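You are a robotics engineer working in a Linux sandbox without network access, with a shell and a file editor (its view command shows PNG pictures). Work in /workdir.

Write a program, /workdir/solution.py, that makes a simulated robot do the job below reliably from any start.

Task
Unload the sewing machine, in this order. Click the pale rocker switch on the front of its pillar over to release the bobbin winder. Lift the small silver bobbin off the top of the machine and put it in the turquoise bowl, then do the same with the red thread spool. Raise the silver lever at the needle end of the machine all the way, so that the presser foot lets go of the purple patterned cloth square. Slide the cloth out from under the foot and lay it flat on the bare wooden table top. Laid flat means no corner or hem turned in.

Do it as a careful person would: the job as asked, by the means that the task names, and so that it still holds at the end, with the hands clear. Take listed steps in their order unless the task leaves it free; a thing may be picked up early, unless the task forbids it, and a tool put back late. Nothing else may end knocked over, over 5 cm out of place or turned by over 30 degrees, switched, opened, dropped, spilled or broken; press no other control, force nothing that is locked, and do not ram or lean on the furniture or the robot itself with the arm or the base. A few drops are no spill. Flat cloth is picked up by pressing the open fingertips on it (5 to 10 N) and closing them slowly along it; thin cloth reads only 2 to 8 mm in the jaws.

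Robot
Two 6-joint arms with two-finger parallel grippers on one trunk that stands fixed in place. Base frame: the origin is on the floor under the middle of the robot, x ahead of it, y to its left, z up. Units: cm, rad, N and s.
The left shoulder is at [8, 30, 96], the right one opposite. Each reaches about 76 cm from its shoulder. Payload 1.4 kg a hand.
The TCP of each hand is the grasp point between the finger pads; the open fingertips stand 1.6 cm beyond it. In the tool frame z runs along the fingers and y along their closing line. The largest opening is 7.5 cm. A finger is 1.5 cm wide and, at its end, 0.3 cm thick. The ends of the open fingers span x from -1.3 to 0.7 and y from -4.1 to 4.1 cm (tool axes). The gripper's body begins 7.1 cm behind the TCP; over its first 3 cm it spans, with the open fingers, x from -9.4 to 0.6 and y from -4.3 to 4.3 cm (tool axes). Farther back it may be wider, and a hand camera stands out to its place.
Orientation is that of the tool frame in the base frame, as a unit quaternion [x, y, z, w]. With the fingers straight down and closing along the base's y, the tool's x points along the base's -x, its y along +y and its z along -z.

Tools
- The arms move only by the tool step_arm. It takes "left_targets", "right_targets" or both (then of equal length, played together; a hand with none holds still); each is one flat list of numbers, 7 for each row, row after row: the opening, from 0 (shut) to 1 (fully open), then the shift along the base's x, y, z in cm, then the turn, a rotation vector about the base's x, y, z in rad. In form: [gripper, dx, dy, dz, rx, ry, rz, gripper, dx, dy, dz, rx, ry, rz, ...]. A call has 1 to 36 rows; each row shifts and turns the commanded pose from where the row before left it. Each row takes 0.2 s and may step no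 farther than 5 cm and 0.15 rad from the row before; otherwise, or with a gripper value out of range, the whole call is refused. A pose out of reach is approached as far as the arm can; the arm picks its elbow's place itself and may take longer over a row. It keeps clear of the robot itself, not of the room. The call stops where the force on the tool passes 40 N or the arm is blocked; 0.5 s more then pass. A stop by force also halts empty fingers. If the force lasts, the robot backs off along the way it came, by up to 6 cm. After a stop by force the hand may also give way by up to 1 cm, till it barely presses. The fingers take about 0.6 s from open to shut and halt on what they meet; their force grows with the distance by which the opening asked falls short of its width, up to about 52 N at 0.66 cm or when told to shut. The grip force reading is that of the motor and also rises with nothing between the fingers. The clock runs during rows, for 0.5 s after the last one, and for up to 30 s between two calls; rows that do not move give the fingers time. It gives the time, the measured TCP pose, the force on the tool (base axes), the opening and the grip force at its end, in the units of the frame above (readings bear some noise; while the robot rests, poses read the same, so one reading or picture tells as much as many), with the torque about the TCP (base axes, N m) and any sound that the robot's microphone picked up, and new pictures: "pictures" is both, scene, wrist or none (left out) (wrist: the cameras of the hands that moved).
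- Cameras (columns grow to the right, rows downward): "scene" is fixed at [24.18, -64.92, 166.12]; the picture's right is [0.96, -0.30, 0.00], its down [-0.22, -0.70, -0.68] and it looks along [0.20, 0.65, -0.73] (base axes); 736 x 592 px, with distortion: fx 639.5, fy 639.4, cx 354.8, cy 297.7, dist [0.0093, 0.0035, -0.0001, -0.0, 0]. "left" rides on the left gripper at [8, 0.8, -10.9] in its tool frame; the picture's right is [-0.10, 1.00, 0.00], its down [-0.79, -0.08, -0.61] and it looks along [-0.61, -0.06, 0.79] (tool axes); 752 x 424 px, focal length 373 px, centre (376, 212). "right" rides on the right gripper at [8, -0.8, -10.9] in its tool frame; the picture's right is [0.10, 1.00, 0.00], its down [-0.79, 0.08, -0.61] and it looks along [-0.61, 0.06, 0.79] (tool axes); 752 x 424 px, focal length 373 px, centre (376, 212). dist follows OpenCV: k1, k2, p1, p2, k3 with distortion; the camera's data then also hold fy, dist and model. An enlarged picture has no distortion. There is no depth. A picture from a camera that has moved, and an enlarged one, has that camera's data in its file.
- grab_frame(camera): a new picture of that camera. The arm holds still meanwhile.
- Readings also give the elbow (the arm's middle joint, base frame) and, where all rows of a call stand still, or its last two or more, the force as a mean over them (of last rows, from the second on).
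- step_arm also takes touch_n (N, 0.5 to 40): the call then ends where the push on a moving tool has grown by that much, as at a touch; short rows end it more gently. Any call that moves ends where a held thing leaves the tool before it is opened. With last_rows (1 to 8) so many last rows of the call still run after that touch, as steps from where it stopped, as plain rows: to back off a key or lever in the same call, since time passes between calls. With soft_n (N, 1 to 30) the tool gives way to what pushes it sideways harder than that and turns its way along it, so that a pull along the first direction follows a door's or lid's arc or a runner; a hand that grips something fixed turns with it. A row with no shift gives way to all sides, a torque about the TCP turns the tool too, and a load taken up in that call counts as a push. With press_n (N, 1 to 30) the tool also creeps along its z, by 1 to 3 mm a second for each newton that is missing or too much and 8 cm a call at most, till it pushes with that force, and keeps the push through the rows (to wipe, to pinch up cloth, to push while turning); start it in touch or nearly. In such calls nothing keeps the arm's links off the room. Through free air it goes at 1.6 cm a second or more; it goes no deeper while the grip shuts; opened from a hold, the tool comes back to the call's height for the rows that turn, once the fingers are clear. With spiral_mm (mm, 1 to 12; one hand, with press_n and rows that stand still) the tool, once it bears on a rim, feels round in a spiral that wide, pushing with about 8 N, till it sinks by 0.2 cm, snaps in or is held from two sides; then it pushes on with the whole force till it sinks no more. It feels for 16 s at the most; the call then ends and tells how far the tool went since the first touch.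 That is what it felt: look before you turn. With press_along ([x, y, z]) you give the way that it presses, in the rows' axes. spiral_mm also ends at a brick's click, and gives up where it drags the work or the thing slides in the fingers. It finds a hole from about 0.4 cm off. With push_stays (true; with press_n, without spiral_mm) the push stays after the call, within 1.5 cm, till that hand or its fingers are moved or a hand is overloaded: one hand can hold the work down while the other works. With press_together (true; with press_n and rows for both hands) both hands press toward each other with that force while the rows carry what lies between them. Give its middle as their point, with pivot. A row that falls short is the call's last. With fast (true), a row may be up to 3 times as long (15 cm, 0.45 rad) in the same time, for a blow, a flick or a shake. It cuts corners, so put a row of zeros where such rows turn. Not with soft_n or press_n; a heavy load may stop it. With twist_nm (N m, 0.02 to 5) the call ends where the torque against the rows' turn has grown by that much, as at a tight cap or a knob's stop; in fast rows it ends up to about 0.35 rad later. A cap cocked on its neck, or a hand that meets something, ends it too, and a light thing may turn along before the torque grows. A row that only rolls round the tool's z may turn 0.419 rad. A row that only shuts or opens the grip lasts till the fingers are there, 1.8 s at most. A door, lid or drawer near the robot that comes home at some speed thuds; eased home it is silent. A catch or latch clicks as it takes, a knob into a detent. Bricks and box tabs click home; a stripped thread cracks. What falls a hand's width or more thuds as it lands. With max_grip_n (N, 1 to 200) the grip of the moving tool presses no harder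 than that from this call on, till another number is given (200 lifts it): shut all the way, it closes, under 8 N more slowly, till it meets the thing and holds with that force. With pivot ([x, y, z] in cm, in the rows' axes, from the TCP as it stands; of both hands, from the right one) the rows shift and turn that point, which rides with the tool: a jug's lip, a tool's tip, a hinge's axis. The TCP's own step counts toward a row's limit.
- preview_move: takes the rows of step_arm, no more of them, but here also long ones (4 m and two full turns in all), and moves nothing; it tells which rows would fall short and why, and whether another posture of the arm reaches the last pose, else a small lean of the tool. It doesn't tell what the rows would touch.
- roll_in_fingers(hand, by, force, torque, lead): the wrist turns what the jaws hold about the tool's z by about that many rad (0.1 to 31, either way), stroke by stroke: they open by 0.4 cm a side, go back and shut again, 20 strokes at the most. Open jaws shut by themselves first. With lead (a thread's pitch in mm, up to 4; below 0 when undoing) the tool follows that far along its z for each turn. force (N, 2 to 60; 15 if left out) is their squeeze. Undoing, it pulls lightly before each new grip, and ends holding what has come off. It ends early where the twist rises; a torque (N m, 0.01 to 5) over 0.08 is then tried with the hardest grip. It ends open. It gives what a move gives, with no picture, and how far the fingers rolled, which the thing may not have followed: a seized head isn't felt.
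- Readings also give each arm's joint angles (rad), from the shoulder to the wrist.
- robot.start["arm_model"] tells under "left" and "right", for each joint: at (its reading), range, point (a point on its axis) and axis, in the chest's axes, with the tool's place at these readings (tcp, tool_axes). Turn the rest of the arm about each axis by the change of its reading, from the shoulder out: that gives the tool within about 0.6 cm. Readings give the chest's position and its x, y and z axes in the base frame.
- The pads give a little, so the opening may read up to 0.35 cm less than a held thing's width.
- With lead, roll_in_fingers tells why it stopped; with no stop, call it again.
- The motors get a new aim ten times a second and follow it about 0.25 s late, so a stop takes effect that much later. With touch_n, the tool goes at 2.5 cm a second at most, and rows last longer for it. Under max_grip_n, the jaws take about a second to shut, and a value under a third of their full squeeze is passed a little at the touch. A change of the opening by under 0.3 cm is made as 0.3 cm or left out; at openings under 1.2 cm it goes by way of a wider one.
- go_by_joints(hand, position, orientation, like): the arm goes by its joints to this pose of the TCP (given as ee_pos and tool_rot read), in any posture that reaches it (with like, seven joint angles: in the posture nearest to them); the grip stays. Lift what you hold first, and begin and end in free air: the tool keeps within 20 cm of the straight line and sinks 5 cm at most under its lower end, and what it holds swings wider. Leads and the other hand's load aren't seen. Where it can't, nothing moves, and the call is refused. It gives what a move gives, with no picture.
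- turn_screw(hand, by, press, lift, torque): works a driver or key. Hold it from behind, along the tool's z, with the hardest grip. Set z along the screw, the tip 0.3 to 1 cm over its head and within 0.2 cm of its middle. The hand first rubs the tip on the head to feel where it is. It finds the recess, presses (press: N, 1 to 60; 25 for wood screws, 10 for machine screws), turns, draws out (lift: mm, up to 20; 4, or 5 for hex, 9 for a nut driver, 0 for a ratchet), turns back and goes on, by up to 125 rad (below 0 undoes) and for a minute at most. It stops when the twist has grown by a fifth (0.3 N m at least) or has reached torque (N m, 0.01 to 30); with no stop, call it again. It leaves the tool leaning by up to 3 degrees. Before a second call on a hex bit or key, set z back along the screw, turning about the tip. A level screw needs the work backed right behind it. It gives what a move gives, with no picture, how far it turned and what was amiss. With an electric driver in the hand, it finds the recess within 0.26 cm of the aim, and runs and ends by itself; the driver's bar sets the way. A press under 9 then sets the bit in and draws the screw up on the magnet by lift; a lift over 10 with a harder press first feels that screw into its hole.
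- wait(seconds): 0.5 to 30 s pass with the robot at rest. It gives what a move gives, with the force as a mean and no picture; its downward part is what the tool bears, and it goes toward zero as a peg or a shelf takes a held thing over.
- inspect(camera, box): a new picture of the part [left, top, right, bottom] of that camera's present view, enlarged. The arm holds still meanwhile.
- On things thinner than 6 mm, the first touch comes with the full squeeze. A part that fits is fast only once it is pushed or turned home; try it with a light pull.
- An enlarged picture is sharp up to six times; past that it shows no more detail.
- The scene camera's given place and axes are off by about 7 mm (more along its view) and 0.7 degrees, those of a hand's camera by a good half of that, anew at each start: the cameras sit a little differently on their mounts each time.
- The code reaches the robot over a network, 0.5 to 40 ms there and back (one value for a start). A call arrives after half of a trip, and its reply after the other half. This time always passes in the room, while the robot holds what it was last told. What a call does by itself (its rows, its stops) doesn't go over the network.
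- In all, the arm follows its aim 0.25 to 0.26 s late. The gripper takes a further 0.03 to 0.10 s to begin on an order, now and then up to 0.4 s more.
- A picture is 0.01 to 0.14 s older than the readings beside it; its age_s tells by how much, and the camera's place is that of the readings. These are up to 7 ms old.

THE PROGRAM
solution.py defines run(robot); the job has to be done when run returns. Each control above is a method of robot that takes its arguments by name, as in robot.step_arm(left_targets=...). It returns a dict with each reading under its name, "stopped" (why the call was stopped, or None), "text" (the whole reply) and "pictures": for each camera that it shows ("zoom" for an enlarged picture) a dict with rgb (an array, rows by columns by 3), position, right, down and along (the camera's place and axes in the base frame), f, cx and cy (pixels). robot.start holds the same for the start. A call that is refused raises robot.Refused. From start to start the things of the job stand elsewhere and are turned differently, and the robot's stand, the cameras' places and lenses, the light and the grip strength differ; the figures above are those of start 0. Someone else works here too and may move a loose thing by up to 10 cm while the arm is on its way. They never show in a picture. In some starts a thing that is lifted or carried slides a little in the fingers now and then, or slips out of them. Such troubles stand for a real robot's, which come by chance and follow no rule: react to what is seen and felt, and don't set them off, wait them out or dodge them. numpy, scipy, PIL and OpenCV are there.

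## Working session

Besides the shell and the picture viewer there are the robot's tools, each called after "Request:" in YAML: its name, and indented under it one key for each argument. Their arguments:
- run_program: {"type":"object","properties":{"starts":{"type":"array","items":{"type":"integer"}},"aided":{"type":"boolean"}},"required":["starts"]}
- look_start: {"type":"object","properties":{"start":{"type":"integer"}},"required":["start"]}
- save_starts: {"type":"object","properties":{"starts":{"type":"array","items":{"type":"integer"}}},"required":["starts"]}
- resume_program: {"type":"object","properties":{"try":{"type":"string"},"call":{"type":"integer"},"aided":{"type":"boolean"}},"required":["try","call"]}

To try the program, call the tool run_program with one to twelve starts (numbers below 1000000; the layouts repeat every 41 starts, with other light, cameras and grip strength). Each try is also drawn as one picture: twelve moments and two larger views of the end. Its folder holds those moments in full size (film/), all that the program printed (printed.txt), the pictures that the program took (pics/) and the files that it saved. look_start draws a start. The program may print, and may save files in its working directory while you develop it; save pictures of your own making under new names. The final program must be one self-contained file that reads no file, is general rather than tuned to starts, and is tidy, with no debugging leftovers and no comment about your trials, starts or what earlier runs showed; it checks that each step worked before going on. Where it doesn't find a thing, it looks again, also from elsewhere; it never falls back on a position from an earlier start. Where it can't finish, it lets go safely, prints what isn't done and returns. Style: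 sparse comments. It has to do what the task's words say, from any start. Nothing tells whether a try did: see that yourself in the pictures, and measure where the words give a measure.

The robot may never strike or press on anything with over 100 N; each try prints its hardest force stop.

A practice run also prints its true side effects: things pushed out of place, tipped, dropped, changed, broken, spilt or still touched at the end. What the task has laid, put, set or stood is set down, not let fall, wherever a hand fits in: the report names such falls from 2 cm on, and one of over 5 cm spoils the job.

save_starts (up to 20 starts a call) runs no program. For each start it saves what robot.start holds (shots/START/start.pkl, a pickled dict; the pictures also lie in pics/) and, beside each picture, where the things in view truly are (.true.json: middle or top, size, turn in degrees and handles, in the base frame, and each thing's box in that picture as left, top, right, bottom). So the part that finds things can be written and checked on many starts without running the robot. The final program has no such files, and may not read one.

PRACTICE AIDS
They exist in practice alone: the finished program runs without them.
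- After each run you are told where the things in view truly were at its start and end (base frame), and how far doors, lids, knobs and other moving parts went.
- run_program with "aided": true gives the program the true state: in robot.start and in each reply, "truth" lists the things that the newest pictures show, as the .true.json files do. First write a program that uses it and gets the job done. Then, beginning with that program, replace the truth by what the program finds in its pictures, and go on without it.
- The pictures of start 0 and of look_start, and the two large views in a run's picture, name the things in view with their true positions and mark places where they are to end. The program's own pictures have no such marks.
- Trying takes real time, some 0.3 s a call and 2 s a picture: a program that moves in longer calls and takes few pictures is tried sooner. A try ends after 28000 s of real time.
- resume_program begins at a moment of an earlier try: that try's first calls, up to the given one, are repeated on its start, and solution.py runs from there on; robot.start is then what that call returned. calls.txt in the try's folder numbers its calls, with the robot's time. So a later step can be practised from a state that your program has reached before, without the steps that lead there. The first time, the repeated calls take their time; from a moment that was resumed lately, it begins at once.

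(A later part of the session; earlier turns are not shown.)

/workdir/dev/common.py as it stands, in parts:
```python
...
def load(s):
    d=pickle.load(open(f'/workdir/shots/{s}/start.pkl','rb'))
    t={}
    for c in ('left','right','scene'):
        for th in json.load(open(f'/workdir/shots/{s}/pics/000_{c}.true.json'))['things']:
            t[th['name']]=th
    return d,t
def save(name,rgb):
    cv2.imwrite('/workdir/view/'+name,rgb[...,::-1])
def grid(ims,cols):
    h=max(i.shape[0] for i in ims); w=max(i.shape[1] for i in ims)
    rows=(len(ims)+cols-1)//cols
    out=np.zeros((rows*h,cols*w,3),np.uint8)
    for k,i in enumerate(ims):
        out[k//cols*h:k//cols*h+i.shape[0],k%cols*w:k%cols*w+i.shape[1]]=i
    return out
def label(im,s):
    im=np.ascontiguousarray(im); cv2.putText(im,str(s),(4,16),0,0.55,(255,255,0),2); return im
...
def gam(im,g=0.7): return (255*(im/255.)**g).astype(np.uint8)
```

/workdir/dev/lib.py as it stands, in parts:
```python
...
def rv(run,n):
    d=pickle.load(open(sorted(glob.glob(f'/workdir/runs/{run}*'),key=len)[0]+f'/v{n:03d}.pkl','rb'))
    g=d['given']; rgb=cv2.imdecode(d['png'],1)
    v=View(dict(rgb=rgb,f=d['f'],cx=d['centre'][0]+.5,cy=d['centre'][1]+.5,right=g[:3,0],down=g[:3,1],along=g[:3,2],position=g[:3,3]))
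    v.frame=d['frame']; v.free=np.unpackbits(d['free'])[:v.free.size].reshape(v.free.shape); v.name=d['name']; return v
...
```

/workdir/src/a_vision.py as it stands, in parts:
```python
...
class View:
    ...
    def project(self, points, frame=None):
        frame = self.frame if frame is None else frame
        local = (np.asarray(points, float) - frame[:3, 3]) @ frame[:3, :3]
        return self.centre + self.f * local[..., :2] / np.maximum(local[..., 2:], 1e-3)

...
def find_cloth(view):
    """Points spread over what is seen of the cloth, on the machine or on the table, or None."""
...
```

```bash
cd /workdir && cat src/c_job.py; cat src/z_dev.py; cat build.py; cat dev/res.sh
```

```text
# ----------------------------------------------------------------- the job

REST = {'left': pose(facing(-80, 70), [27, 34, 106]), 'right': pose(facing(-130, 70), [26, -50, 104])}


class Bobbin:
    name, width, opening, within, below, ahead = 'bobbin', 2.0, 3.6, 0.2, 1.5, 0.0
    grasp, on_tool = BOBBIN_CUP + Z * 0.35, np.array([0.7, 0, 0.3])
    held = box([-0.2, -1.2, -1], [1.8, 1.2, 1.6])
    truth = 'bobbin'  #DEV


class Spool:
    name, width, opening, within, below, ahead = 'spool', 2.85, 5.5, 0.35, 2.7, -0.4
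    grasp, on_tool = SPOOL_CUP + Z * 0.8, np.array([0.7, 0, 0.2])
    held = box([-2.2, -1.7, -1.6], [3.2, 1.7, 2])
    truth = 'red thread spool'  #DEV


class Job:
    def __init__(self, robot):
        self.robot = robot
        self.left, self.right = Hand(robot, 'left'), Hand(robot, 'right')
        self.tilt, self.lever, self.on_top = ROCKER_TILT, LEVER_DOWN, {'spool', 'bobbin'}
        self.bowl, self.cloth, self.pinches = None, FOOT, 0

    @property
    def parts(self):
        loose = spool_shape() * ('spool' in self.on_top) + bobbin_shape() * ('bobbin' in self.on_top)
        return BODY + rocker_shape(self.tilt) + lever_shape(self.lever) + loose

    def scene(self):
        view = View(self.robot.grab_frame(camera='scene')['pictures']['scene'])
        view.free[view.cover(self.left.silhouette() + self.right.silhouette())] = 0
        return view

    def first_views(self):
        """Pictures of the room from one place after another, each with how far its camera may be tilted."""
        for hand in (self.left, self.right):
            hand.move(shift(Z * 11) @ hand.tool, REST[hand.side], within=1.5)
        self.right.calibrate()
        yield self.scene(), 0.8
        for swing in (-70, -110):
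            self.right.move(pose(facing(swing, 70), [28, -20, 104]), within=1.5)
            yield self.scene(), 0.8
            yield self.right.picture(), 2.5

    def find_machine(self):
        best = 0.45
        for view, tilt in self.first_views():
            machine, support = find_machine(view, self.parts, tilt)
            dlog('machine', None if machine is None else machine[:3, 3], 'q', support)  #DEV
            dev_save(view, 'scene', self.parts if machine is not None else ())  #DEV
            if support > best:
                best, found, self.bowl = support, machine, find_bowl(view, self.parts)
            if best > 0.65:
                break
        if best == 0.45:
            raise Unfinished('it is in none of the pictures')
        self.left.machine = self.right.machine = found
        return True

    def face_machine(self):
        def overview(swing, pitch):
            return [pose(facing(swing, pitch), [5, -19, 24])]
        self.right.move(*overview(*self.right.choose([(-15, 35), (-25, 35), (-15, 50), (0, 60)], overview)), within=1.5)

    def take_bearings(self):
        hand = self.right
        self.face_machine()
        hand.calibrate()
        if not hand.look(self.parts).fitted:
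            return False
        self.before = self.survey()
        return self.bowl is not None

    def survey(self, held=()):
        """Pictures from above of the table round the machine; the bowl is placed anew by them."""
        hand, views = self.right, []
        if not held:
            hand.opening = FULL_WIDTH
        for point in ([22, -10, 0], [-20, -10, 0], [4, -14, 0]):
            swing = hand.bearing(point)
            hand.watch(point, 42, [(swing / 2, 100), (swing, 100), (swing / 2, 90)] + [(swing, pitch) for pitch in (90, 80, 70, 60)])
            views.append(hand.look(self.parts, held))
            bowl = find_bowl(views[-1], self.parts)
            dlog('  bowl', bowl)  #DEV
            if bowl is not None:
                self.bowl = bowl
        return views

    def click_rocker(self):
        hand, face = self.right, ROCKER + [0, -0.8, 1.1]
        axes = facing(0.5 * hand.bearing(face), 0)
        far, near, through = (placed(axes, face - axes[:, 2] * gap, TIP) for gap in (4, 0.8, -0.4))
        if 'click' not in hand.heard:
            hand.opening = 0
            hand.move(shift([-2, -6, 1]) @ far, far)
            hand.look(self.parts)
            if not hand.guide(near, self.parts, 0.2):
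                return False
            hand.travel(through, pace=0.4, free=False)
            for force in (4, 7, 10, 13, 17, 21, 26, 32):
                if 'click' in hand.heard or hand.lean(axes[:, 2] * force):
                    break
            hand.lean(np.zeros(3))
        hand.move(far)
        if 'click' in hand.heard:
            self.tilt = -ROCKER_TILT
        return self.tilt < 0

    def unload(self, thing):
        if not self.right.holding and not (self.lift_off if thing.name in self.on_top else self.pick_up)(thing):
            return False
        return self.put_in_bowl(thing)

    def pick_up(self, thing):
        dev_truth(self, thing.truth, 'turquoise bowl')  #DEV
        dev_state(self, 'lost')  #DEV
        self.survey()
        raise Unfinished('lost')

    def lift_off(self, thing):
        hand = self.right

        def poses(swing, pitch, deep):
            axes, grasp = facing(swing, pitch), thing.grasp + Z * max(0, -0.012 * pitch)
            return [placed(axes, grasp + Z * up, thing.on_tool + Z * (deep + back)) for up, back in ((1, 7), (1, 3), (0.8, 0), (0, 0))]
        options = [(-20, 5, 0), (-28, 0, 0), (-28, -5, 0), (-30, -5, 0.4), (-32, -10, 0.4), (-32, -10, 0.7), (-32, -15, 0.8)]
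        far, near, above, around = poses(*hand.choose(options, poses, 0.17))
        hand.opening = thing.opening
        hand.move(shift([0, -5, 0]) @ far, far, within=1.0)
        hand.look(self.parts)
        if not (hand.guide(near, self.parts, 0.3) and hand.guide(above, self.parts, 0.25)):
            hand.move(far)
            return False
        for _ in range(4):
            hand.guide(around, self.parts, thing.within)
            width = hand.grip(0, max_grip_n=25)
            if abs(width - thing.width) < 0.35:
                break
            hand.grip(thing.opening)
            around = shift(Z * (0.2 if width > thing.width else -0.2)) @ around
        else:
            hand.move(above, far)
            return False
        hand.holding = 0.5
        dev_state(self, 'gripped')  #DEV
        for force in (2, 4, 6, 8, 11, 15, 20):
            hand.lean(Z * force, steady=force > 2)
            if hand.tool[2, 3] > around[2, 3] + 2.2:
                break
        hand.unwind()
        self.on_top.discard(thing.name)
        dev_truth(self, thing.truth)  #DEV
        hand.travel(pose(facing(-20, 10), [around[0, 3] - 3, -11, 30]))
        return True

    def put_in_bowl(self, thing):
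        hand, held = self.right, [thing.held]

        def poses(swing, pitch):
            axes, ahead = facing(swing, pitch), facing(swing, 0)[:, 2]
            return [pose(axes, self.bowl + Z * up - ahead * back)
                    for up, back in ((BOWL_HEIGHT + 6, 3), (BOWL_HEIGHT + 2.5, 0), (BOWL_FLOOR + thing.below, -thing.ahead))]
        swing = hand.bearing(self.bowl)
        angles = hand.choose([(swing, 70), (swing, 60), (swing, 50), (swing, 45)], poses)
        hand.move(poses(*angles)[0], within=1.5)
        for stage in range(3):
            if stage:
                hand.travel(poses(*angles)[stage], pace=1.5, free=stage == 1)
            view, last = hand.look(self.parts, held, bowl_shape(self.bowl)), self.bowl
            bowl = find_bowl(view, self.parts) if stage < 2 else None
            dlog('  bowl', bowl)  #DEV
            self.bowl = last if bowl is None else bowl
            if norm(self.bowl - last) > 2 or not shows_bowl(view, self.bowl):
                hand.travel(shift(Z * max(1, BOWL_HEIGHT + 6 - hand.tool[2, 3])) @ hand.tool)
                if bowl is None:
                    self.survey(held)
                return False
        hand.release(thing.width + 1.2)
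        hand.move(*poses(*angles)[1::-1], within=1.5)
        view = hand.look(self.parts, (), bowl_shape(self.bowl))
        dlog('  bowl after', find_bowl(view, self.parts))  #DEV
        dev_truth(self, thing.truth, 'turquoise bowl')  #DEV
        return True

    def raise_lever(self):
        """Grip the rod from the front left, clear of the tension knob, and roll it up to its stop."""
        hand = self.right

        def holding(ahead, angle, back=0.0):
            across = np.cross(ahead, lever_axis(angle))
            across /= norm(across)
            return placed(np.c_[np.cross(across, ahead), across, ahead], LEVER + 3.4 * lever_axis(angle), Z * (0.6 + back))

        def poses(swing, pitch):
            ahead = facing(swing, pitch)[:, 2]
            return [holding(ahead, *place) for place in ((self.lever, 6), (self.lever, 2.5), (self.lever, 0), (-4, 0), (0, 5))]
        far, near, around, _, _ = poses(*hand.choose([(-38, 3), (-38, 0), (-35, 5), (-35, 0)], poses, 0.12))
        hand.opening = 3.0
        if norm(hand.error(far)[0]) > 10:
            hand.travel(pose(facing(-25, 25, 20), [-12, -18, 19]), shift([0, -4, 2]) @ far)
        hand.move(far, within=1.0)
        hand.look(self.parts)
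        hand.guide(near, self.parts, 0.3)
        hand.guide(around, self.parts, 0.25)
        held, angle = abs(hand.grip(0, max_grip_n=40) - LEVER_THICK) < 0.35, self.lever
        dev_state(self, 'lever gripped')  #DEV
        for step in ([max(self.lever - 4, 4)] + [4] * 8) * held:
            stopped = hand.travel(*[holding(around[:3, 2], angle - part * step) for part in (0.25, 0.5, 0.75, 1)], pace=0.8, free=False)
            angle, before = np.degrees(np.arctan(-hand.tool[0, 1] / hand.tool[2, 1])), angle
            held = hand.width > 0.5
            dlog('   angle', angle, 'M', hand.machine[:3, :3].T @ hand.reply['right_moment'])  #DEV
            if stopped or not held or angle > before - (2.5 if angle < -1.5 else 1.3):
                break
        hand.grip(3.0)
        if held and angle < 8:
            hand.travel(shift(Z * 1.3) @ holding(around[:3, 2], 0), pace=0.5, free=False)
            hand.lean(Z * 3)
            hand.lean(np.zeros(3))
            angle = 0
        self.lever = np.clip(angle, 0, LEVER_DOWN)
        hand.travel(shift(Z * 0.5) @ holding(around[:3, 2], self.lever, 5), pace=1.5)
        self.lever = find_lever(hand.look(self.parts), self.lever)
        dlog('  LEVER', self.lever)  #DEV
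        dev_truth(self, 'presser foot lever', 'presser foot')  #DEV
        if self.lever == 0:
            self.park(hand)
        return self.lever == 0

    def park(self, hand):
        tool = hand.tool
        hand.move(pose(facing(-25, 35), [tool[0, 3], tool[1, 3] - 8, 24]), hand.placing(REST[hand.side]), within=1.5)

    def see_cloth(self):
        """Points all over the cloth, seen whole from above."""
        hand = self.left
        hand.opening = FULL_WIDTH
        for elsewhere in ([-24, -4, 2], [-36, -8, 0], FOOT, [-24, -12, 0]):
            hand.watch(self.cloth, 38, [(-30, 80), (-45, 75), (-15, 80), (-45, 65), (-60, 65), (-15, 90), (0, 90)])
            if len(hand.shots) < 4:
                hand.calibrate()
                hand.grip(FULL_WIDTH)
            view = hand.look(self.parts)
            cloth = find_cloth(view) if view.fitted else None
            watched, self.cloth = self.cloth, elsewhere if cloth is None else cloth.mean(0)
            if cloth is not None and norm(self.cloth - watched) < 5:
                c = corners_of(cloth)  #DEV
                dev_save(view, 'cloth', marks=np.r_[c, [pinch_spot(cloth)]])  #DEV
                dlog('  CLOTH', c.round(1).tolist(), 'sides', norm(c - np.roll(c, 1, 0), axis=1), 'spot', pinch_spot(cloth))  #DEV
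                return cloth
        raise Unfinished('the cloth is not to be seen')

    def lay_cloth(self):
        """Pinch the front left corner and draw the cloth down onto the table behind it."""
        hand = self.left
        if not hand.shots:
            hand.calibrate()
        cloth = self.see_cloth()
        dev_truth(self, 'unsewn pot holder')  #DEV
        if lies_flat(cloth):
            return True
        spot = pinch_spot(cloth)
        steep = [(-45, 58), (-45, 65), (-30, 65), (-30, 75), (-30, 85), (-15, 85)]
        hand.opening = 4.0
        start = hand.choose([(-50, pitch) for pitch in (50, 40, 35, 30, 25, 22)] if spot[2] > 4 else steep,
                            lambda *angles: [placed(facing(*angles), spot, TOE)], 0.12, BODY[4:])
        axes, goal = facing(*start), np.array([np.clip(spot[0] - 8, -46, -36.5), -6, 0])

        def path(*end):
            for way, turned in ((0.33, 0.15), (0.55, 0.55), (0.76, 0.85), (1, 1)):
                place = spot + way * (goal - spot)
                place[2] = np.interp(place[0], [goal[0] + 5, -27, -22.5], [0.9, 2.5, 6.5])
                yield placed(facing(*np.add(start, turned * np.subtract(end, start))), place, TOE)
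        end = hand.choose(steep, lambda *angles: list(path(*angles)))
        hand.move(placed(axes, spot + [-5, -5, 6], TOE), placed(axes, spot + Z * 2 - axes[:, 2] * 2, TOE))
        hand.look(self.parts)
        hand.guide(placed(axes, spot + Z, TOE), self.parts, 0.3)
        hand.travel(placed(axes, spot, TOE), free=False)
        self.pinches += 1
        held = hand.pinch(min(5 + self.pinches, 9)) > 0.1
        dev_state(self, 'pinched')  #DEV
        for target in path(*end):
            if not held or hand.travel(target, pace=1.0, free=False):
                break
            held, self.cloth = hand.width > 0.1, cloth.mean(0) + apply(target, TOE) - spot
            dev_cloth(self)  #DEV
        else:
            hand.smooth(3.5)
        hand.release(4.5)
        hand.travel(shift([-3, -3, 4]) @ hand.tool)
        return False

    def persist(self, step, *args):
        """Try a step again until it has been seen to work."""
        for _ in range(6):
            try:
                if step(*args):
                    return
                dlog('RETRY')  #DEV
            except Slipped:
                dlog('SLIPPED')  #DEV
                continue
            except Blocked:
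                dlog('BLOCKED')  #DEV
                for hand in (self.left, self.right):
                    if hand.reply['stopped']:
                        hand.back_off()
        raise Unfinished('it failed again and again')


def run(robot):
    job = Job(robot)
    steps = [('find the sewing machine', job.find_machine),
             ('find the bowl', job.take_bearings),
             ('click the rocker switch', job.click_rocker),
             ('put the bobbin in the bowl', job.unload, Bobbin),
             ('put the spool in the bowl', job.unload, Spool),
             ('raise the lever', job.raise_lever),
             ('lay the cloth on the table', job.lay_cloth)]
    steps = steps[dev_start(job):]  #DEV
    try:
        while steps:
            job.persist(*steps[0][1:])
            steps.pop(0)
            dev_state(job, str(7 - len(steps)))  #DEV
    except (Unfinished, robot.Refused) as reason:
        print('Could not %s: %s.' % (steps[0][0], reason))
        print('Not done: %s.' % ', '.join(step[0] for step in steps))


import time, os
DEV = dict(n=0, log=open('dev.txt', 'w'), views=[], robot=None)
np.set_printoptions(precision=2, suppress=True, linewidth=200)


def dlog(*a):
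    print(*a, file=DEV['log'], flush=True)


def dev_step(hand, steps, options):
    r = hand.reply
    total = np.sum(steps, 0)
    sound = [l for l in r['text'].splitlines() if 'sound' in l.lower() or 'hear' in l.lower()]
    t = hand.tool
    dlog('t%.1f' % r['time'], hand.side[0], len(steps), 'd', total[:3], '%.0f' % np.degrees(norm(total[3:])), {k: np.round(v, 1).tolist() for k, v in options.items()} or '', '->', t[:3, 3],
         'pitch %.0f' % np.degrees(-np.arcsin(t[2, 2])), 'w', hand.width, 'g', r[hand.side + '_finger_force'], 'F', hand.machine[:3, :3].T @ r[hand.side + '_contact_force'], r['stopped'] or '', *sound)
    more = [l for l in r['text'].splitlines() if not l.startswith(('left_', 'right_', 'chest', 'time', 'right joints', 'left joints', 'heard', 'stopped', 'stops so far'))]
    if more:
        dlog('   TEXT', more)


def dev_save(view, name, parts=(), frame=None, marks=()):
    DEV['n'] += 1
    im = np.ascontiguousarray((255 * (view.raw / 255.) ** 0.75).astype(np.uint8))
    if len(parts):
        for p in Edges(view, view.frame if frame is None else frame, parts, (), 4).pixels:
            cv2.circle(im, tuple(p.round().astype(int)), 0, (0, 255, 0), -1)
    for p in marks:
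        cv2.circle(im, tuple(np.clip(view.project(p), -999, 9999).round().astype(int)), 3, (255, 255, 0), 1)
    if view.size[0] == 752:
        im = np.ascontiguousarray(im[::-1, ::-1])
    cv2.putText(im, '%d %s' % (DEV['n'], name), (4, 16), 0, 0.55, (255, 255, 0), 2)
    cv2.imwrite('v%03d.jpg' % DEV['n'], im[..., ::-1], [1, 92])
    with open('v%03d.pkl' % DEV['n'], 'wb') as f:
        pickle.dump(dict(png=cv2.imencode('.png', view.raw)[1], f=view.f, centre=view.centre, given=view.given, frame=view.frame, free=np.packbits(view.free), name=name), f)
    return DEV['n']


def dev_look(hand, view, parts, support, before):
    n = dev_save(view, 'q%.2f' % support, parts)
    dlog('  look v%d q %.2f' % (n, support), 'moved', hand.tool[:3, 3] - before[:3, 3], 'joints', np.degrees(hand.faults[:6]).round(1), 'at', hand.tool[:3, 3])


def dev_mount(hand, shots, mount, support):
    for view, parts in shots:
        n = dev_save(view, 'mount %.2f' % support, parts, mount)
    o = offset(mount, hand.given_mount, hand.given_mount[:3, 3])
    dlog('  mount v%d q %.2f' % (n, support), o[:3], np.degrees(o[3:]))


def dev_truth(job, *names):
    if 'truth' not in job.robot.start and BLOB is None:
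        return
    r = job.robot.grab_frame(camera='scene')
    dev_save(View(r['pictures']['scene']), 'scene')
    t = r.get('truth')
    if not t:
        return
    t = {x['name']: x for x in (t if isinstance(t, list) else t['things'])}
    if 'sewing machine' in t:
        m = t['sewing machine']
        DEV['M'] = pose(turn(Z * np.radians(m['yaw'])), np.r_[m['centre'][:2], 76])
    M = DEV.get('M', job.right.machine)
    for name in names:
        for k, x in t.items():
            if name == k:
                dlog('  TRUTH', k, apply(inv(M), x['centre']), {a: x[a] for a in ('now', 'tilt', 'lies_open', 'top_z') if a in x}, apply(inv(M), x['own_corners']).round(1).tolist() if 'own_corners' in x else '')


def dev_pack(v):
    return dict(jpg=cv2.imencode('.png', v.raw)[1], f=v.f, centre=v.centre, given=v.given, frame=v.frame, free=np.packbits(v.free))


def dev_unpack(d):
    g = d['given']
    v = View(dict(rgb=cv2.imdecode(d['jpg'], 1), f=d['f'], cx=d['centre'][0] + .5, cy=d['centre'][1] + .5, right=g[:3, 0], down=g[:3, 1], along=g[:3, 2], position=g[:3, 3]))
    v.frame, v.free = d['frame'], np.unpackbits(d['free'])[:v.free.size].reshape(v.free.shape)
    return v


def dev_state(job, name):
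    if name.isdigit():
        DEV['step'] = int(name)
    hands = {h.side: {k: v for k, v in h.__dict__.items() if k not in ('robot', 'reply', 'arm', 'shots')} for h in (job.left, job.right)}
    arms = {h.side: h.arm.__dict__ for h in (job.left, job.right)}
    rest = {k: v for k, v in job.__dict__.items() if k not in ('robot', 'left', 'right', 'before') and not isinstance(v, (View, Hand))}
    before = [dev_pack(v) for v in getattr(job, 'before', [])]
    DEV['states'] = DEV.get('states', 0) + 1
    name = name if not os.path.exists('state_%s.pkl' % name) else '%s%d' % (name, DEV['states'])
    pickle.dump(dict(hands=hands, arms=arms, rest=rest, M=DEV.get('M'), step=DEV.get('step', 0), before=before), open('state_%s.pkl' % name, 'wb'))
    dlog('=== STATE', name, 'time', job.right.reply['time'], job.left.reply['time'])


BLOB = None


def dev_start(job):
    if BLOB is None:
        return 0
    import base64
    s = pickle.loads(base64.b64decode(BLOB))
    job.__dict__.update(s['rest'])
    job.before = [dev_unpack(d) for d in s['before']]
    for side in ('left', 'right'):
        h = getattr(job, side)
        h.__dict__.update(s['hands'][side])
        h.arm.__dict__.update(s['arms'][side])
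    if s['M'] is not None:
        DEV['M'] = s['M']
    DEV['step'] = s['step']
    return s['step']


class Hand(Hand):
    def __init__(self, robot, side):
        if BLOB is None:
            return super().__init__(robot, side)
        self.robot, self.arm, self.reply, self.shots = robot, Arm.__new__(Arm), dict(time=0, stopped=None), []


def dev_cloth(job):
    pass
"""build.py final | dev [extra.py [state.pkl]]"""
import sys, glob, base64
mode = sys.argv[1]
text = ''.join(open(f).read() for f in sorted(glob.glob('/workdir/src/[a-y]_*.py')))
if mode == 'final':
    text = ''.join(l for l in text.splitlines(True) if not l.rstrip().endswith('#DEV'))
else:
    text += open('/workdir/src/z_dev.py').read()
    if len(sys.argv) > 3:
        text += '\nBLOB = %r\n' % base64.b64encode(open(sys.argv[3], 'rb').read())
    if len(sys.argv) > 2:
        text += '\n' + open(sys.argv[2]).read()
open('/workdir/solution.py', 'w').write(text)
compile(text, 'solution.py', 'exec')
print(len(text.splitlines()), 'lines')
#!/bin/bash
# res.sh RUN STATE [xN] : build for resuming, print the call number
cd /workdir
python3 build.py dev dev/${3:-x0}.py runs/$1/state_$2.pkl
t=$(grep -a "=== STATE $2 time" runs/$1/dev.txt | tail -1 | awk '{print ($(NF-1)>$NF)?$(NF-1):$NF}')
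grep -a -A2 " $t s" runs/$1/calls.txt
```

```bash
cd /workdir && for s in 2 3 5 7 9 10 11; do echo == $s; grep -a -E "CLOTH|FLAT" runs/032_start$s/dev.txt | head -4 | cut -c1-220; grep -a -B1 CLOTH runs/032_start$s/dev.txt | grep -a look | head -3| cut -c1-30; done; cat dev/sheet.py; cat dev/lib.py
```

```text
== 2
  CLOTH [[-19.3, -8.1, 6.0], [-6.5, -8.3, 6.2], [-5.6, 3.2, 6.2], [-18.2, 4.5, 6.2]] sides [12.65 12.73 11.53 12.67] spot [-14.99  -5.27   6.2 ]
  FLAT 6.199999999999999 0.9358357031991184 1.117427853388511
  CLOTH [[-41.0, 3.0, 0.7], [-41.0, -9.5, 0.7], [-29.0, -9.1, 0.7], [-28.5, 3.0, 0.7]] sides [12.42 12.47 12.07 12.11] spot [-38.26  -6.31   0.7 ]
  FLAT 0.7000000000000028 0.9178210006967039 1.1100588025543825
  look v41 q 0.94 moved [-0.1 
  look v46 q 0.95 moved [-0.03
  look v51 q 0.74 moved [-0.06
== 3
  CLOTH [[-6.5, -8.2, 6.2], [-5.6, 3.9, 6.2], [-18.1, 4.6, 6.2], [-19.1, -8.2, 6.1]] sides [12.62 12.16 12.53 12.83] spot [-15.46  -5.4    6.2 ]
  FLAT 6.199999999999999 0.9569277033981429 1.0998328039395435
  CLOTH [[-41.1, -8.4, 0.7], [-29.1, -10.8, 0.7], [-26.4, 1.3, 0.7], [-38.6, 3.4, 0.7]] sides [12.09 12.16 12.37 12.36] spot [-37.83  -6.09   0.7 ]
  FLAT 0.7000000000000028 0.9145558321238655 1.1143092992626409
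  look v42 q 0.89 moved [ 0.8 
  look v47 q 0.95 moved [-0.05
  look v54 q 0.92 moved [-0.02
== 5
  CLOTH [[-19.2, -8.3, 6.0], [-6.6, -8.4, 6.2], [-5.3, 3.4, 6.2], [-18.3, 4.4, 6.2]] sides [12.83 12.6  11.93 13.01] spot [-15.52  -5.52   6.2 ]
  FLAT 6.199999999999999 0.9655538656138596 1.1062409689941386
  CLOTH [[-41.0, -7.8, 0.7], [-29.4, -11.0, 0.7], [-25.6, 0.8, 0.7], [-37.6, 3.8, 0.7]] sides [12.18 12.07 12.42 12.3 ] spot [-37.54  -5.68   0.7 ]
  FLAT 0.70000000000001 0.9138857628432574 1.1070843682713083
  look v42 q 0.83 moved [-0.56
  look v47 q 0.94 moved [-0.19
  look v52 q 0.97 moved [-0.08
== 7
  CLOTH [[-6.7, -8.3, 6.2], [-5.7, 3.4, 6.2], [-18.2, 4.5, 6.2], [-19.2, -8.3, 6.1]] sides [12.48 11.75 12.6  12.77] spot [-15.08  -5.28   6.2 ]
  FLAT 6.199999999999999 0.9371634593243588 1.1135294302356704
  CLOTH [[-28.8, 3.0, 0.7], [-40.8, 2.8, 0.7], [-41.1, -9.6, 0.7], [-28.8, -9.1, 0.7]] sides [12.09 11.97 12.46 12.32] spot [-38.27  -6.52   0.7 ]
  FLAT 0.7000000000000028 0.9086878740102512 1.1123388506555254
  look v41 q 0.94 moved [ 0.86
  look v46 q 0.97 moved [-0.07
  look v54 q 0.93 moved [0.01 
== 9
  CLOTH [[-6.7, -8.2, 6.2], [-5.5, 2.2, 6.2], [-18.5, 4.4, 6.2], [-19.2, -8.1, 6.0]] sides [12.47 10.41 13.23 12.56] spot [-14.74  -5.17   6.2 ]
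  FLAT 6.199999999999999 0.8971537998747678 1.1641171428392025
  CLOTH [[-29.3, -8.5, 0.7], [-29.0, 1.2, 0.7], [-35.7, 2.0, 0.7], [-41.7, -8.1, 0.7]] sides [12.39  9.65  6.75 11.72] spot [-38.6   -5.99   0.7 ]
  FLAT 0.7000000000000028 0.5851561626877823 1.2340499769646787
  look v42 q 0.87 moved [-2.26
  look v47 q 0.94 moved [ 0.01
  look v52 q 0.93 moved [0.03 
== 10
  CLOTH [[-18.1, 4.6, 6.2], [-19.1, -8.3, 6.1], [-6.6, -8.2, 6.2], [-5.6, 3.1, 6.2]] sides [12.57 12.92 12.54 11.4 ] spot [-14.96  -5.28   6.2 ]
  FLAT 6.199999999999999 0.9292905144602172 1.1217384093126388
  CLOTH [[-28.4, 2.3, 0.7], [-38.2, 2.7, 0.7], [-41.2, -9.2, 0.7], [-28.8, -9.5, 0.7]] sides [11.72  9.79 12.25 12.43] spot [-38.16  -6.42   0.7 ]
  FLAT 0.7000000000000028 0.8032020489330488 1.1594814691524207
  look v42 q 0.93 moved [-0.49
  look v47 q 0.94 moved [-0.  
  look v52 q 0.94 moved [-0.  
== 11
  CLOTH [[-19.2, -8.3, 6.0], [-6.7, -8.4, 6.2], [-5.5, 3.0, 6.2], [-18.4, 4.4, 6.2]] sides [12.71 12.51 11.42 12.98] spot [-15.34  -5.38   6.2 ]
  FLAT 6.199999999999999 0.9369259350443436 1.1297823700731358
  CLOTH [[-40.9, -8.1, 0.7], [-29.2, -10.6, 0.7], [-25.0, 1.8, 0.7], [-37.5, 3.8, 0.7]] sides [12.38 11.9  13.12 12.66] spot [-37.34  -5.77   0.7 ]
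  FLAT 0.7000000000000028 0.9483875584228146 1.118237155442202
  look v41 q 0.89 moved [-0.69
  look v46 q 0.83 moved [-0.01
  look v55 q 0.94 moved [-0.1 
import sys,glob,cv2,numpy as np
run=sys.argv[1]; ids=[]
for a in sys.argv[2].split(','):
    ids+=list(range(int(a.split('-')[0]),int(a.split('-')[1])+1)) if '-' in a else [int(a)]
cols=int(sys.argv[3]) if len(sys.argv)>3 else 3
sc=float(sys.argv[4]) if len(sys.argv)>4 else 0.66
d=sorted(glob.glob(f'/workdir/runs/{run}*'),key=len)[0]
ims=[cv2.imread(f'{d}/v{i:03d}.jpg') for i in ids]
ims=[cv2.resize(i,None,fx=sc,fy=sc,interpolation=cv2.INTER_AREA) for i in ims if i is not None]
w=max(i.shape[1] for i in ims); rows=[]
for k in range(0,len(ims),cols):
    h=max(i.shape[0] for i in ims[k:k+cols]); r=np.zeros((h,w*cols,3),np.uint8)
    for j,i in enumerate(ims[k:k+cols]): r[:i.shape[0],j*w:j*w+i.shape[1]]=i
    rows.append(r)
cv2.imwrite('/workdir/view/a.png',np.concatenate(rows))
import sys,glob,time; sys.path.insert(0,'/workdir/dev')
from common import *
exec(''.join(l for f in sorted(glob.glob('/workdir/src/[a-y]_*.py')) for l in open(f) if not (l.rstrip().endswith('#DEV') and ('dlog' in l or 'dev_' in l))))
np.set_printoptions(precision=2,suppress=True,linewidth=200)
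def rv(run,n):
    d=pickle.load(open(sorted(glob.glob(f'/workdir/runs/{run}*'),key=len)[0]+f'/v{n:03d}.pkl','rb'))
    g=d['given']; rgb=cv2.imdecode(d['png'],1)
    v=View(dict(rgb=rgb,f=d['f'],cx=d['centre'][0]+.5,cy=d['centre'][1]+.5,right=g[:3,0],down=g[:3,1],along=g[:3,2],position=g[:3,3]))
    v.frame=d['frame']; v.free=np.unpackbits(d['free'])[:v.free.size].reshape(v.free.shape); v.name=d['name']; return v
def draw(v,parts,frame=None,z=1,crop=None,name='',others=()):
    im=cv2.resize(gam(v.raw,0.75),None,fx=z,fy=z,interpolation=cv2.INTER_CUBIC)
    if len(parts):
        E=Edges(v,v.frame if frame is None else frame,parts,others,4)
        if len(E):
            m,s=E.match(3)
            for p,a,b in zip(E.pixels,m,s): cv2.circle(im,tuple(((p+.5)*z-.5).round().astype(int)),1,(0,255,0) if abs(a)<1.5 and b>0.3 else (255,0,255),-1)
    if v.size[0]==752: im=im[::-1,::-1]
    if crop: im=im[int(crop[1]*z):int(crop[3]*z),int(crop[0]*z):int(crop[2]*z)]
    return label(im,name)
```

```bash
cd /workdir && cat dev/common.py; cat > dev/t20.py <<'E'
from lib import *
import os
ims=[]
for s in (2,3,5,7,9,10,11):
    run='032_start%d'%s
    n=len(glob.glob('/workdir/runs/%s/v*.pkl'%run))
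    vs=[i for i in range(1,n+1) if pickle.load(open('/workdir/runs/%s/v%03d.pkl'%(run,i),'rb'))['name']=='cloth']
    print(s,vs)
    v=rv(run,vs[1])
    c=find_cloth(v); p=v.project(c.mean(0)).astype(int)
    im=gam(v.raw,0.75).copy()
    hull=c[ConvexHull(c[:,:2]).vertices]
    z=2
    im=cv2.resize(im,None,fx=z,fy=z,interpolation=cv2.INTER_CUBIC)
    cv2.polylines(im,[((v.project(hull)+.5)*z).astype(np.int32)],True,(0,255,0),1)
    im=np.pad(im,((300,300),(300,300),(0,0)))
    im=im[p[1]*z+300-200:p[1]*z+300+200,p[0]*z+300-200:p[0]*z+300+200][::-1,::-1]
    ims.append(label(im,str(s)))
save(grid(ims,4))
E
cd dev && python3 t20.py
```

```text
import pickle, json, numpy as np, cv2
def load(s):
    d=pickle.load(open(f'/workdir/shots/{s}/start.pkl','rb'))
    t={}
    for c in ('left','right','scene'):
        for th in json.load(open(f'/workdir/shots/{s}/pics/000_{c}.true.json'))['things']:
            t[th['name']]=th
    return d,t
def save(name,rgb):
    cv2.imwrite('/workdir/view/'+name,rgb[...,::-1])
def grid(ims,cols):
    h=max(i.shape[0] for i in ims); w=max(i.shape[1] for i in ims)
    rows=(len(ims)+cols-1)//cols
    out=np.zeros((rows*h,cols*w,3),np.uint8)
    for k,i in enumerate(ims):
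        out[k//cols*h:k//cols*h+i.shape[0],k%cols*w:k%cols*w+i.shape[1]]=i
    return out
def label(im,s):
    im=np.ascontiguousarray(im); cv2.putText(im,str(s),(4,16),0,0.55,(255,255,0),2); return im
def mframe(t):
    """machine origin (x,y) and yaw from truth"""
    c=t['bobbin winder clutch'] if 'bobbin winder clutch' in t else None
    sp=t.get('red thread spool')
    if 'sewing machine' in t: m=t['sewing machine']; return np.array(m['centre'][:2]),np.radians(m['yaw'])
    if 'mending table' in t:
        tb=t['mending table']; yaw=np.radians(tb['yaw']); u=np.array([np.cos(yaw),np.sin(yaw)]); v=np.array([-u[1],u[0]])
        return np.array(tb['top'][:2])+36*u-0.9*v,yaw
def tom(p,o,yaw):
    u=np.array([np.cos(yaw),np.sin(yaw)]); v=np.array([-u[1],u[0]]); d=np.array(p[:2])-o
    return np.round([d@u,d@v,p[2]],1).tolist()
def proj(pic,P):
    d=np.atleast_2d(P)-pic['position']; z=d@pic['along']
    return np.c_[pic['cx']+pic['f']*(d@pic['right'])/z,pic['cy']+pic['f']*(d@pic['down'])/z]
def gam(im,g=0.7): return (255*(im/255.)**g).astype(np.uint8)
2 [42, 47, 52, 57, 69, 80]
3 [43, 48, 55, 64, 76, 85]
5 [43, 48, 53, 62, 71, 80]
7 [42, 47, 55, 66, 75, 84]
9 [43, 48, 53, 58, 63, 68]
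10 [43, 48, 53, 61, 71, 83]
11 [42, 47, 56, 65, 74, 83]Traceback (most recent call last):
  File "/workdir/dev/t20.py", line 19, in <module>
    save(grid(ims,4))
    ~~~~^^^^^^^^^^^^^
TypeError: save() missing 1 required positional argument: 'rgb'
```

```bash
cd /workdir/dev && sed -i "s/save(grid(ims,4))/save('a.png',grid(ims,4))/" t20.py && python3 t20.py >/dev/null && echo ok
```

```text
ok
```

View /workdir/view/a.png

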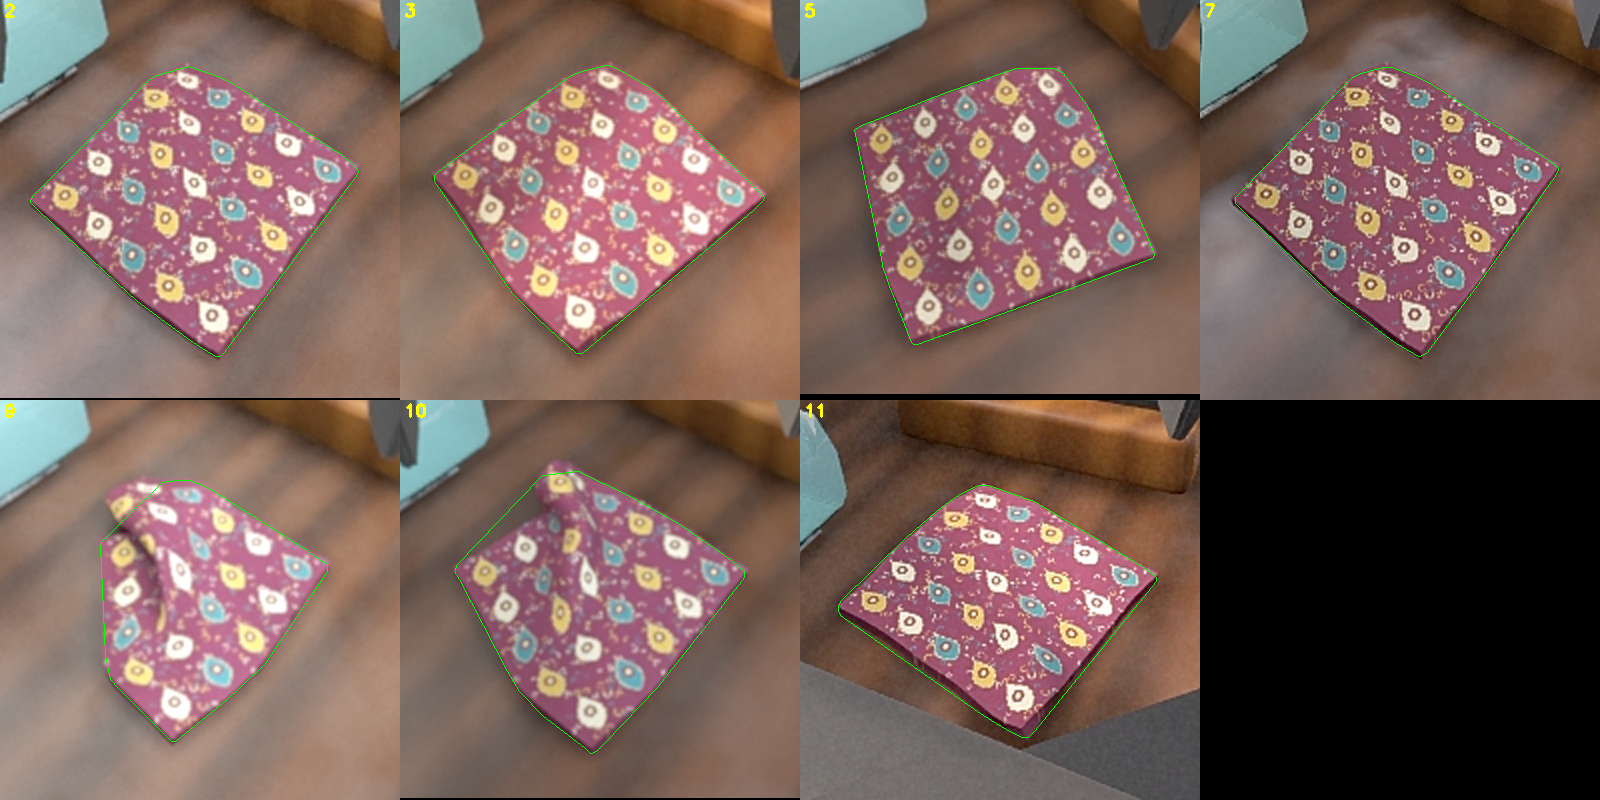

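```bash
cd /workdir && for s in 9 10 2; do echo == $s; grep -av "  err " runs/032_start$s/dev.txt | awk '/STATE 6/{f=1} f{print} /RETRY/{if(f)exit}' | cut -c1-200 | tail -24; done
```

```text
== 9
  CLOTH [[-6.7, -8.2, 6.2], [-5.5, 2.2, 6.2], [-18.5, 4.4, 6.2], [-19.2, -8.1, 6.0]] sides [12.47 10.41 13.23 12.56] spot [-14.74  -5.17   6.2 ]
  TRUTH unsewn pot holder [-12.23  -1.63   5.8 ] {'lies_open': 1.0, 'top_z': 82.2} [[-19.1, -8.1, 5.9], [-6.3, -8.3, 5.8], [-5.4, 4.5, 5.8], [-18.3, 4.7, 5.8]]
  FLAT 6.199999999999999 0.8971537998747678 1.1641171428392025
  chose (np.float64(0.13097479189874806), (-50, 25))
  chose (np.float64(0.6024112189123674), (-45, 58))
t157.1 l 13 d [ 11.74  -7.5  -15.93] 43  -> [-16.97  -6.95   9.94] pitch 25 w 4.0 g 0.0 F [-4.03  0.28  1.6 ] 
  look v45 q 0.71 moved [-0.19  0.15 -0.21] joints [ 0.1  0.1  0.2  0.5 -0.3 -3. ] at [-17.14  -6.78   9.73]
t158.6 l 4 d [ 1.9  -0.45 -1.47] 2  -> [-15.3   -5.79   8.38] pitch 25 w 4.0 g 0.0 F [-4.47 -0.85  1.2 ] 
  look v46 q 0.63 moved [-0.01  0.03 -0.03] joints [ 0.1  0.1  0.1  0.5 -0.3 -3.2] at [-15.31  -5.75   8.37]
t159.8 l 3 d [-0.52  0.09 -1.56] 1  -> [-15.49  -5.94   7.32] pitch 25 w 4.0 g 0.0 F [-0.08 -0.64  1.2 ] 
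t161.5 l 6 d [-2.65  1.85 -5.54] 11  -> [-15.6   -5.98   6.74] pitch 26 w 4.0 g 0.0 F [-0.5  -0.06  8.1 ] 
t166.2 l 14 d [0. 0. 0.] 0 {'max_grip_n': 200} -> [-15.55  -5.96   6.73] pitch 26 w 0.43 g 46.7 F [-2.05  0.1   7.  ] 
t167.9 l 6 d [ 2.7  -1.89  5.51] 11  -> [-15.37  -5.94   7.11] pitch 25 w 0.43 g 46.6 F [-3.61 -0.3   1.4 ] 
=== STATE pinched time 143.0 167.9
t170.5 l 10 d [-5.09  4.96  1.79] 5  -> [-22.54  -6.08   7.55] pitch 30 w 0.43 g 46.1 F [ 5.23 -0.36 -3.7 ] 
t172.6 l 8 d [-3.23  3.16 -3.66] 13  -> [-27.32  -6.05   4.05] pitch 43 w 0.4 g 45.1 F [ 3.76  0.58 -2.4 ] 
t174.6 l 7 d [-3.13  3.05 -1.79] 10  -> [-31.37  -6.14   2.49] pitch 53 w 0.4 g 45.0 F [ 4.59 -0.14 -2.1 ] 
t176.7 l 8 d [-3.76  3.55 -0.16] 5  -> [-36.43  -6.19   2.36] pitch 58 w 0.4 g 44.9 F [ 2.91  0.45 -1.5 ] 
t178.4 l 6 d [-1.34  0.69 -1.22] 3  -> [-36.97  -6.33   2.1 ] pitch 59 w 0.4 g 45.4 F [ 2.26 -0.46  1.2 ] 
t186.1 l 9 d [0. 0. 0.] 0  -> [-37.54  -6.39   1.86] pitch 60 w 4.97 g 0.1 F [ 0.91 -0.65  1.3 ] 
t187.8 l 6 d [ 1.36 -0.7   1.16] 3  -> [-37.19  -6.27   2.15] pitch 59 w 4.97 g 0.0 F [ 3.46 -0.27 -1.8 ] 
t189.1 l 3 d [0. 0. 0.] 0  -> [-37.17  -6.33   2.16] pitch 59 w 4.46 g 0.1 F [ 2.27  0.39 -0.7 ] 
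t190.5 l 4 d [-4.22 -0.34  3.86] 0  -> [-39.43  -9.07   6.36] pitch 58 w 4.46 g 0.1 F [ 3.61  0.16 -1.7 ] 
RETRY
== 10
  CLOTH [[-18.1, 4.6, 6.2], [-19.1, -8.3, 6.1], [-6.6, -8.2, 6.2], [-5.6, 3.1, 6.2]] sides [12.57 12.92 12.54 11.4 ] spot [-14.96  -5.28   6.2 ]
  TRUTH unsewn pot holder [-12.23  -1.63   5.8 ] {'lies_open': 1.0, 'top_z': 82.2} [[-19.2, -8.0, 5.9], [-6.3, -8.3, 5.8], [-5.6, 4.5, 5.8], [-18.3, 4.7, 5.8]]
  FLAT 6.199999999999999 0.9292905144602172 1.1217384093126388
  chose (np.float64(0.14254777229337642), (-50, 25))
  chose (np.float64(0.2776013779034546), (-45, 58))
t167.4 l 13 d [  8.51  -2.89 -15.18] 41  -> [-16.99  -7.13   9.77] pitch 26 w 3.95 g 0.1 F [-3.96 -1.4   2.4 ] 
  look v45 q 0.76 moved [ 0.44 -0.06 -0.19] joints [ 0.   0.2 -0.2  1.4  0.4 -1.1] at [-16.56  -7.19   9.58]
t168.9 l 4 d [ 1.66  0.23 -1.54] 1  -> [-15.47  -5.98   8.32] pitch 25 w 3.95 g 0.1 F [-2.62 -1.62  1.7 ] 
  look v46 q 0.61 moved [ 0.03  0.01 -0.01] joints [ 0.   0.2 -0.2  1.5  0.4 -1.1] at [-15.45  -5.97   8.31]
t170.2 l 3 d [-0.41  0.36 -1.47] 1  -> [-15.74  -6.03   7.25] pitch 25 w 3.95 g 0.0 F [ 1.2  -0.64  2.7 ] 
t171.9 l 6 d [-2.88  1.5  -4.46] 10  -> [-15.92  -6.09   6.76] pitch 26 w 3.95 g 0.0 F [ 0.14 -0.99  5.9 ] 
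t176.1 l 14 d [0. 0. 0.] 0 {'max_grip_n': 200} -> [-15.98  -5.97   6.75] pitch 26 w 0.42 g 46.2 F [-0.71 -0.56  7.5 ] 
t177.8 l 6 d [ 2.95 -1.51  4.43] 10  -> [-15.81  -5.88   7.06] pitch 25 w 0.42 g 47.1 F [-4.74 -0.62  2.5 ] 
=== STATE pinched time 153.7 177.8
t180.1 l 9 d [-5.18  4.6   1.1 ] 5  -> [-22.55  -6.12   7.9 ] pitch 30 w 0.42 g 45.7 F [ 2.97  0.27 -2.7 ] 
t182.4 l 9 d [-3.37  3.22 -4.3 ] 14  -> [-27.12  -6.19   4.21] pitch 43 w 0.42 g 46.4 F [ 0.42 -0.57  1.6 ] 
t184.4 l 7 d [-2.84  2.97 -1.17] 9  -> [-31.62  -6.2    2.55] pitch 53 w 0.4 g 45.3 F [ 2.26  0.42 -2.2 ] 
t186.5 l 8 d [-3.68  3.49 -0.12] 5  -> [-36.39  -6.35   2.44] pitch 58 w 0.4 g 44.9 F [ 3.32  0.2  -1.6 ] 
t188.2 l 6 d [-1.47  0.31 -0.9 ] 3  -> [-36.97  -6.65   2.18] pitch 59 w 0.4 g 45.9 F [ 1.34 -0.22  1.1 ] 
t195.7 l 9 d [0. 0. 0.] 0  -> [-37.6   -6.9    1.92] pitch 61 w 4.98 g 0.0 F [ 0.07 -0.64  1.3 ] 
t197.4 l 6 d [ 1.5  -0.31  0.83] 3  -> [-37.02  -6.46   2.19] pitch 59 w 4.98 g 0.0 F [-0.71 -1.13 -0.5 ] 
t198.6 l 3 d [0. 0. 0.] 0  -> [-37.    -6.45   2.2 ] pitch 59 w 4.49 g 0.0 F [-1.28 -2.12  1.1 ] 
t199.9 l 4 d [-4.25 -0.46  3.9 ] 0  -> [-39.36  -9.39   6.28] pitch 58 w 4.49 g 0.2 F [ 2.34  1.62 -0.6 ] 
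RETRY
== 2
  FLAT 6.199999999999999 0.9358357031991184 1.117427853388511
  chose (np.float64(0.1411728350053525), (-50, 25))
  chose (np.float64(0.35523495236858305), (-45, 58))
t147.6 l 12 d [  8.88  -3.85 -15.35] 41  -> [-17.12  -7.    10.36] pitch 24 w 3.99 g 0.1 F [-4.24 -0.15  1.  ] 
  look v44 q 0.87 moved [ 0.11 -0.16  0.  ] joints [-0.1  0.1 -0.   0.2  0.5 -0.5] at [-17.02  -7.16  10.37]
t149.0 l 4 d [ 1.92 -0.08 -1.86] 1  -> [-15.51  -5.87   8.62] pitch 25 w 3.99 g 0.0 F [-3.32 -1.91  1.1 ] 
t150.2 l 3 d [-0.55  0.22 -0.36] 1  -> [-15.49  -5.96   8.61] pitch 25 w 3.99 g 0.1 F [ 0.64 -0.49  0.5 ] 
t151.3 l 3 d [-0.08  0.25 -0.08] 1  -> [-15.78  -5.94   8.31] pitch 25 w 3.99 g 0.0 F [ 1.13 -0.28  0.6 ] 
  look v45 q 0.77 moved [ 0.05 -0.01 -0.02] joints [-0.   0.1 -0.   0.2  0.5 -0.5] at [-15.74  -5.94   8.29]
t152.5 l 3 d [ 0.01  0.01 -1.2 ] 1  -> [-15.73  -5.99   7.41] pitch 25 w 3.99 g 0.1 F [0.21 0.21 2.  ] 
t154.2 l 6 d [-2.63  1.76 -4.5 ] 10  -> [-15.97  -6.06   6.76] pitch 26 w 3.99 g 0.2 F [-0.28 -0.71  7.6 ] 
t159.3 l 14 d [0. 0. 0.] 0 {'max_grip_n': 200} -> [-15.93  -5.9    6.74] pitch 26 w 0.42 g 45.6 F [-1.2   0.07  6.9 ] 
t161.0 l 6 d [ 2.68 -1.79  4.46] 10  -> [-15.75  -5.83   7.13] pitch 25 w 0.42 g 45.4 F [-0.64  0.21  1.  ] 
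=== STATE pinched time 134.2 161.0
t163.6 l 10 d [-5.11  4.77  1.28] 5  -> [-22.7   -6.04   7.79] pitch 30 w 0.42 g 44.8 F [ 2.9   0.36 -1.4 ] 
t165.7 l 8 d [-3.38  3.29 -4.19] 14  -> [-27.24  -6.14   4.16] pitch 43 w 0.42 g 45.4 F [ 0.64  0.07 -0.2 ] 
t167.6 l 7 d [-2.94  2.92 -1.16] 9  -> [-31.21  -6.02   2.85] pitch 53 w 0.42 g 44.9 F [ 1.27 -0.28 -0.1 ] 
t169.7 l 8 d [-3.7   3.53 -0.08] 5  -> [-36.53  -6.19   2.45] pitch 58 w 0.42 g 44.5 F [ 2.05  0.07 -1.4 ] 
t171.4 l 6 d [-1.3   0.55 -0.86] 3  -> [-36.96  -6.33   2.27] pitch 59 w 0.42 g 45.0 F [0.14 0.28 0.8 ] 
t174.4 l 9 d [0. 0. 0.] 0  -> [-37.67  -6.54   1.98] pitch 61 w 4.98 g 0.1 F [ 0.99 -0.42  0.8 ] 
t176.1 l 6 d [ 1.31 -0.56  0.8 ] 3  -> [-37.33  -6.42   2.11] pitch 60 w 5.02 g 0.1 F [-0.28 -0.   -1.2 ] 
t177.4 l 3 d [0. 0. 0.] 0  -> [-37.27  -6.38   2.15] pitch 60 w 4.41 g 0.1 F [-0.49 -0.35 -1.6 ] 
t178.7 l 4 d [-4.27 -0.22  3.95] 1  -> [-39.46  -9.4    6.31] pitch 59 w 4.41 g 0.1 F [ 2.61  1.35 -1.7 ] 
RETRY
```

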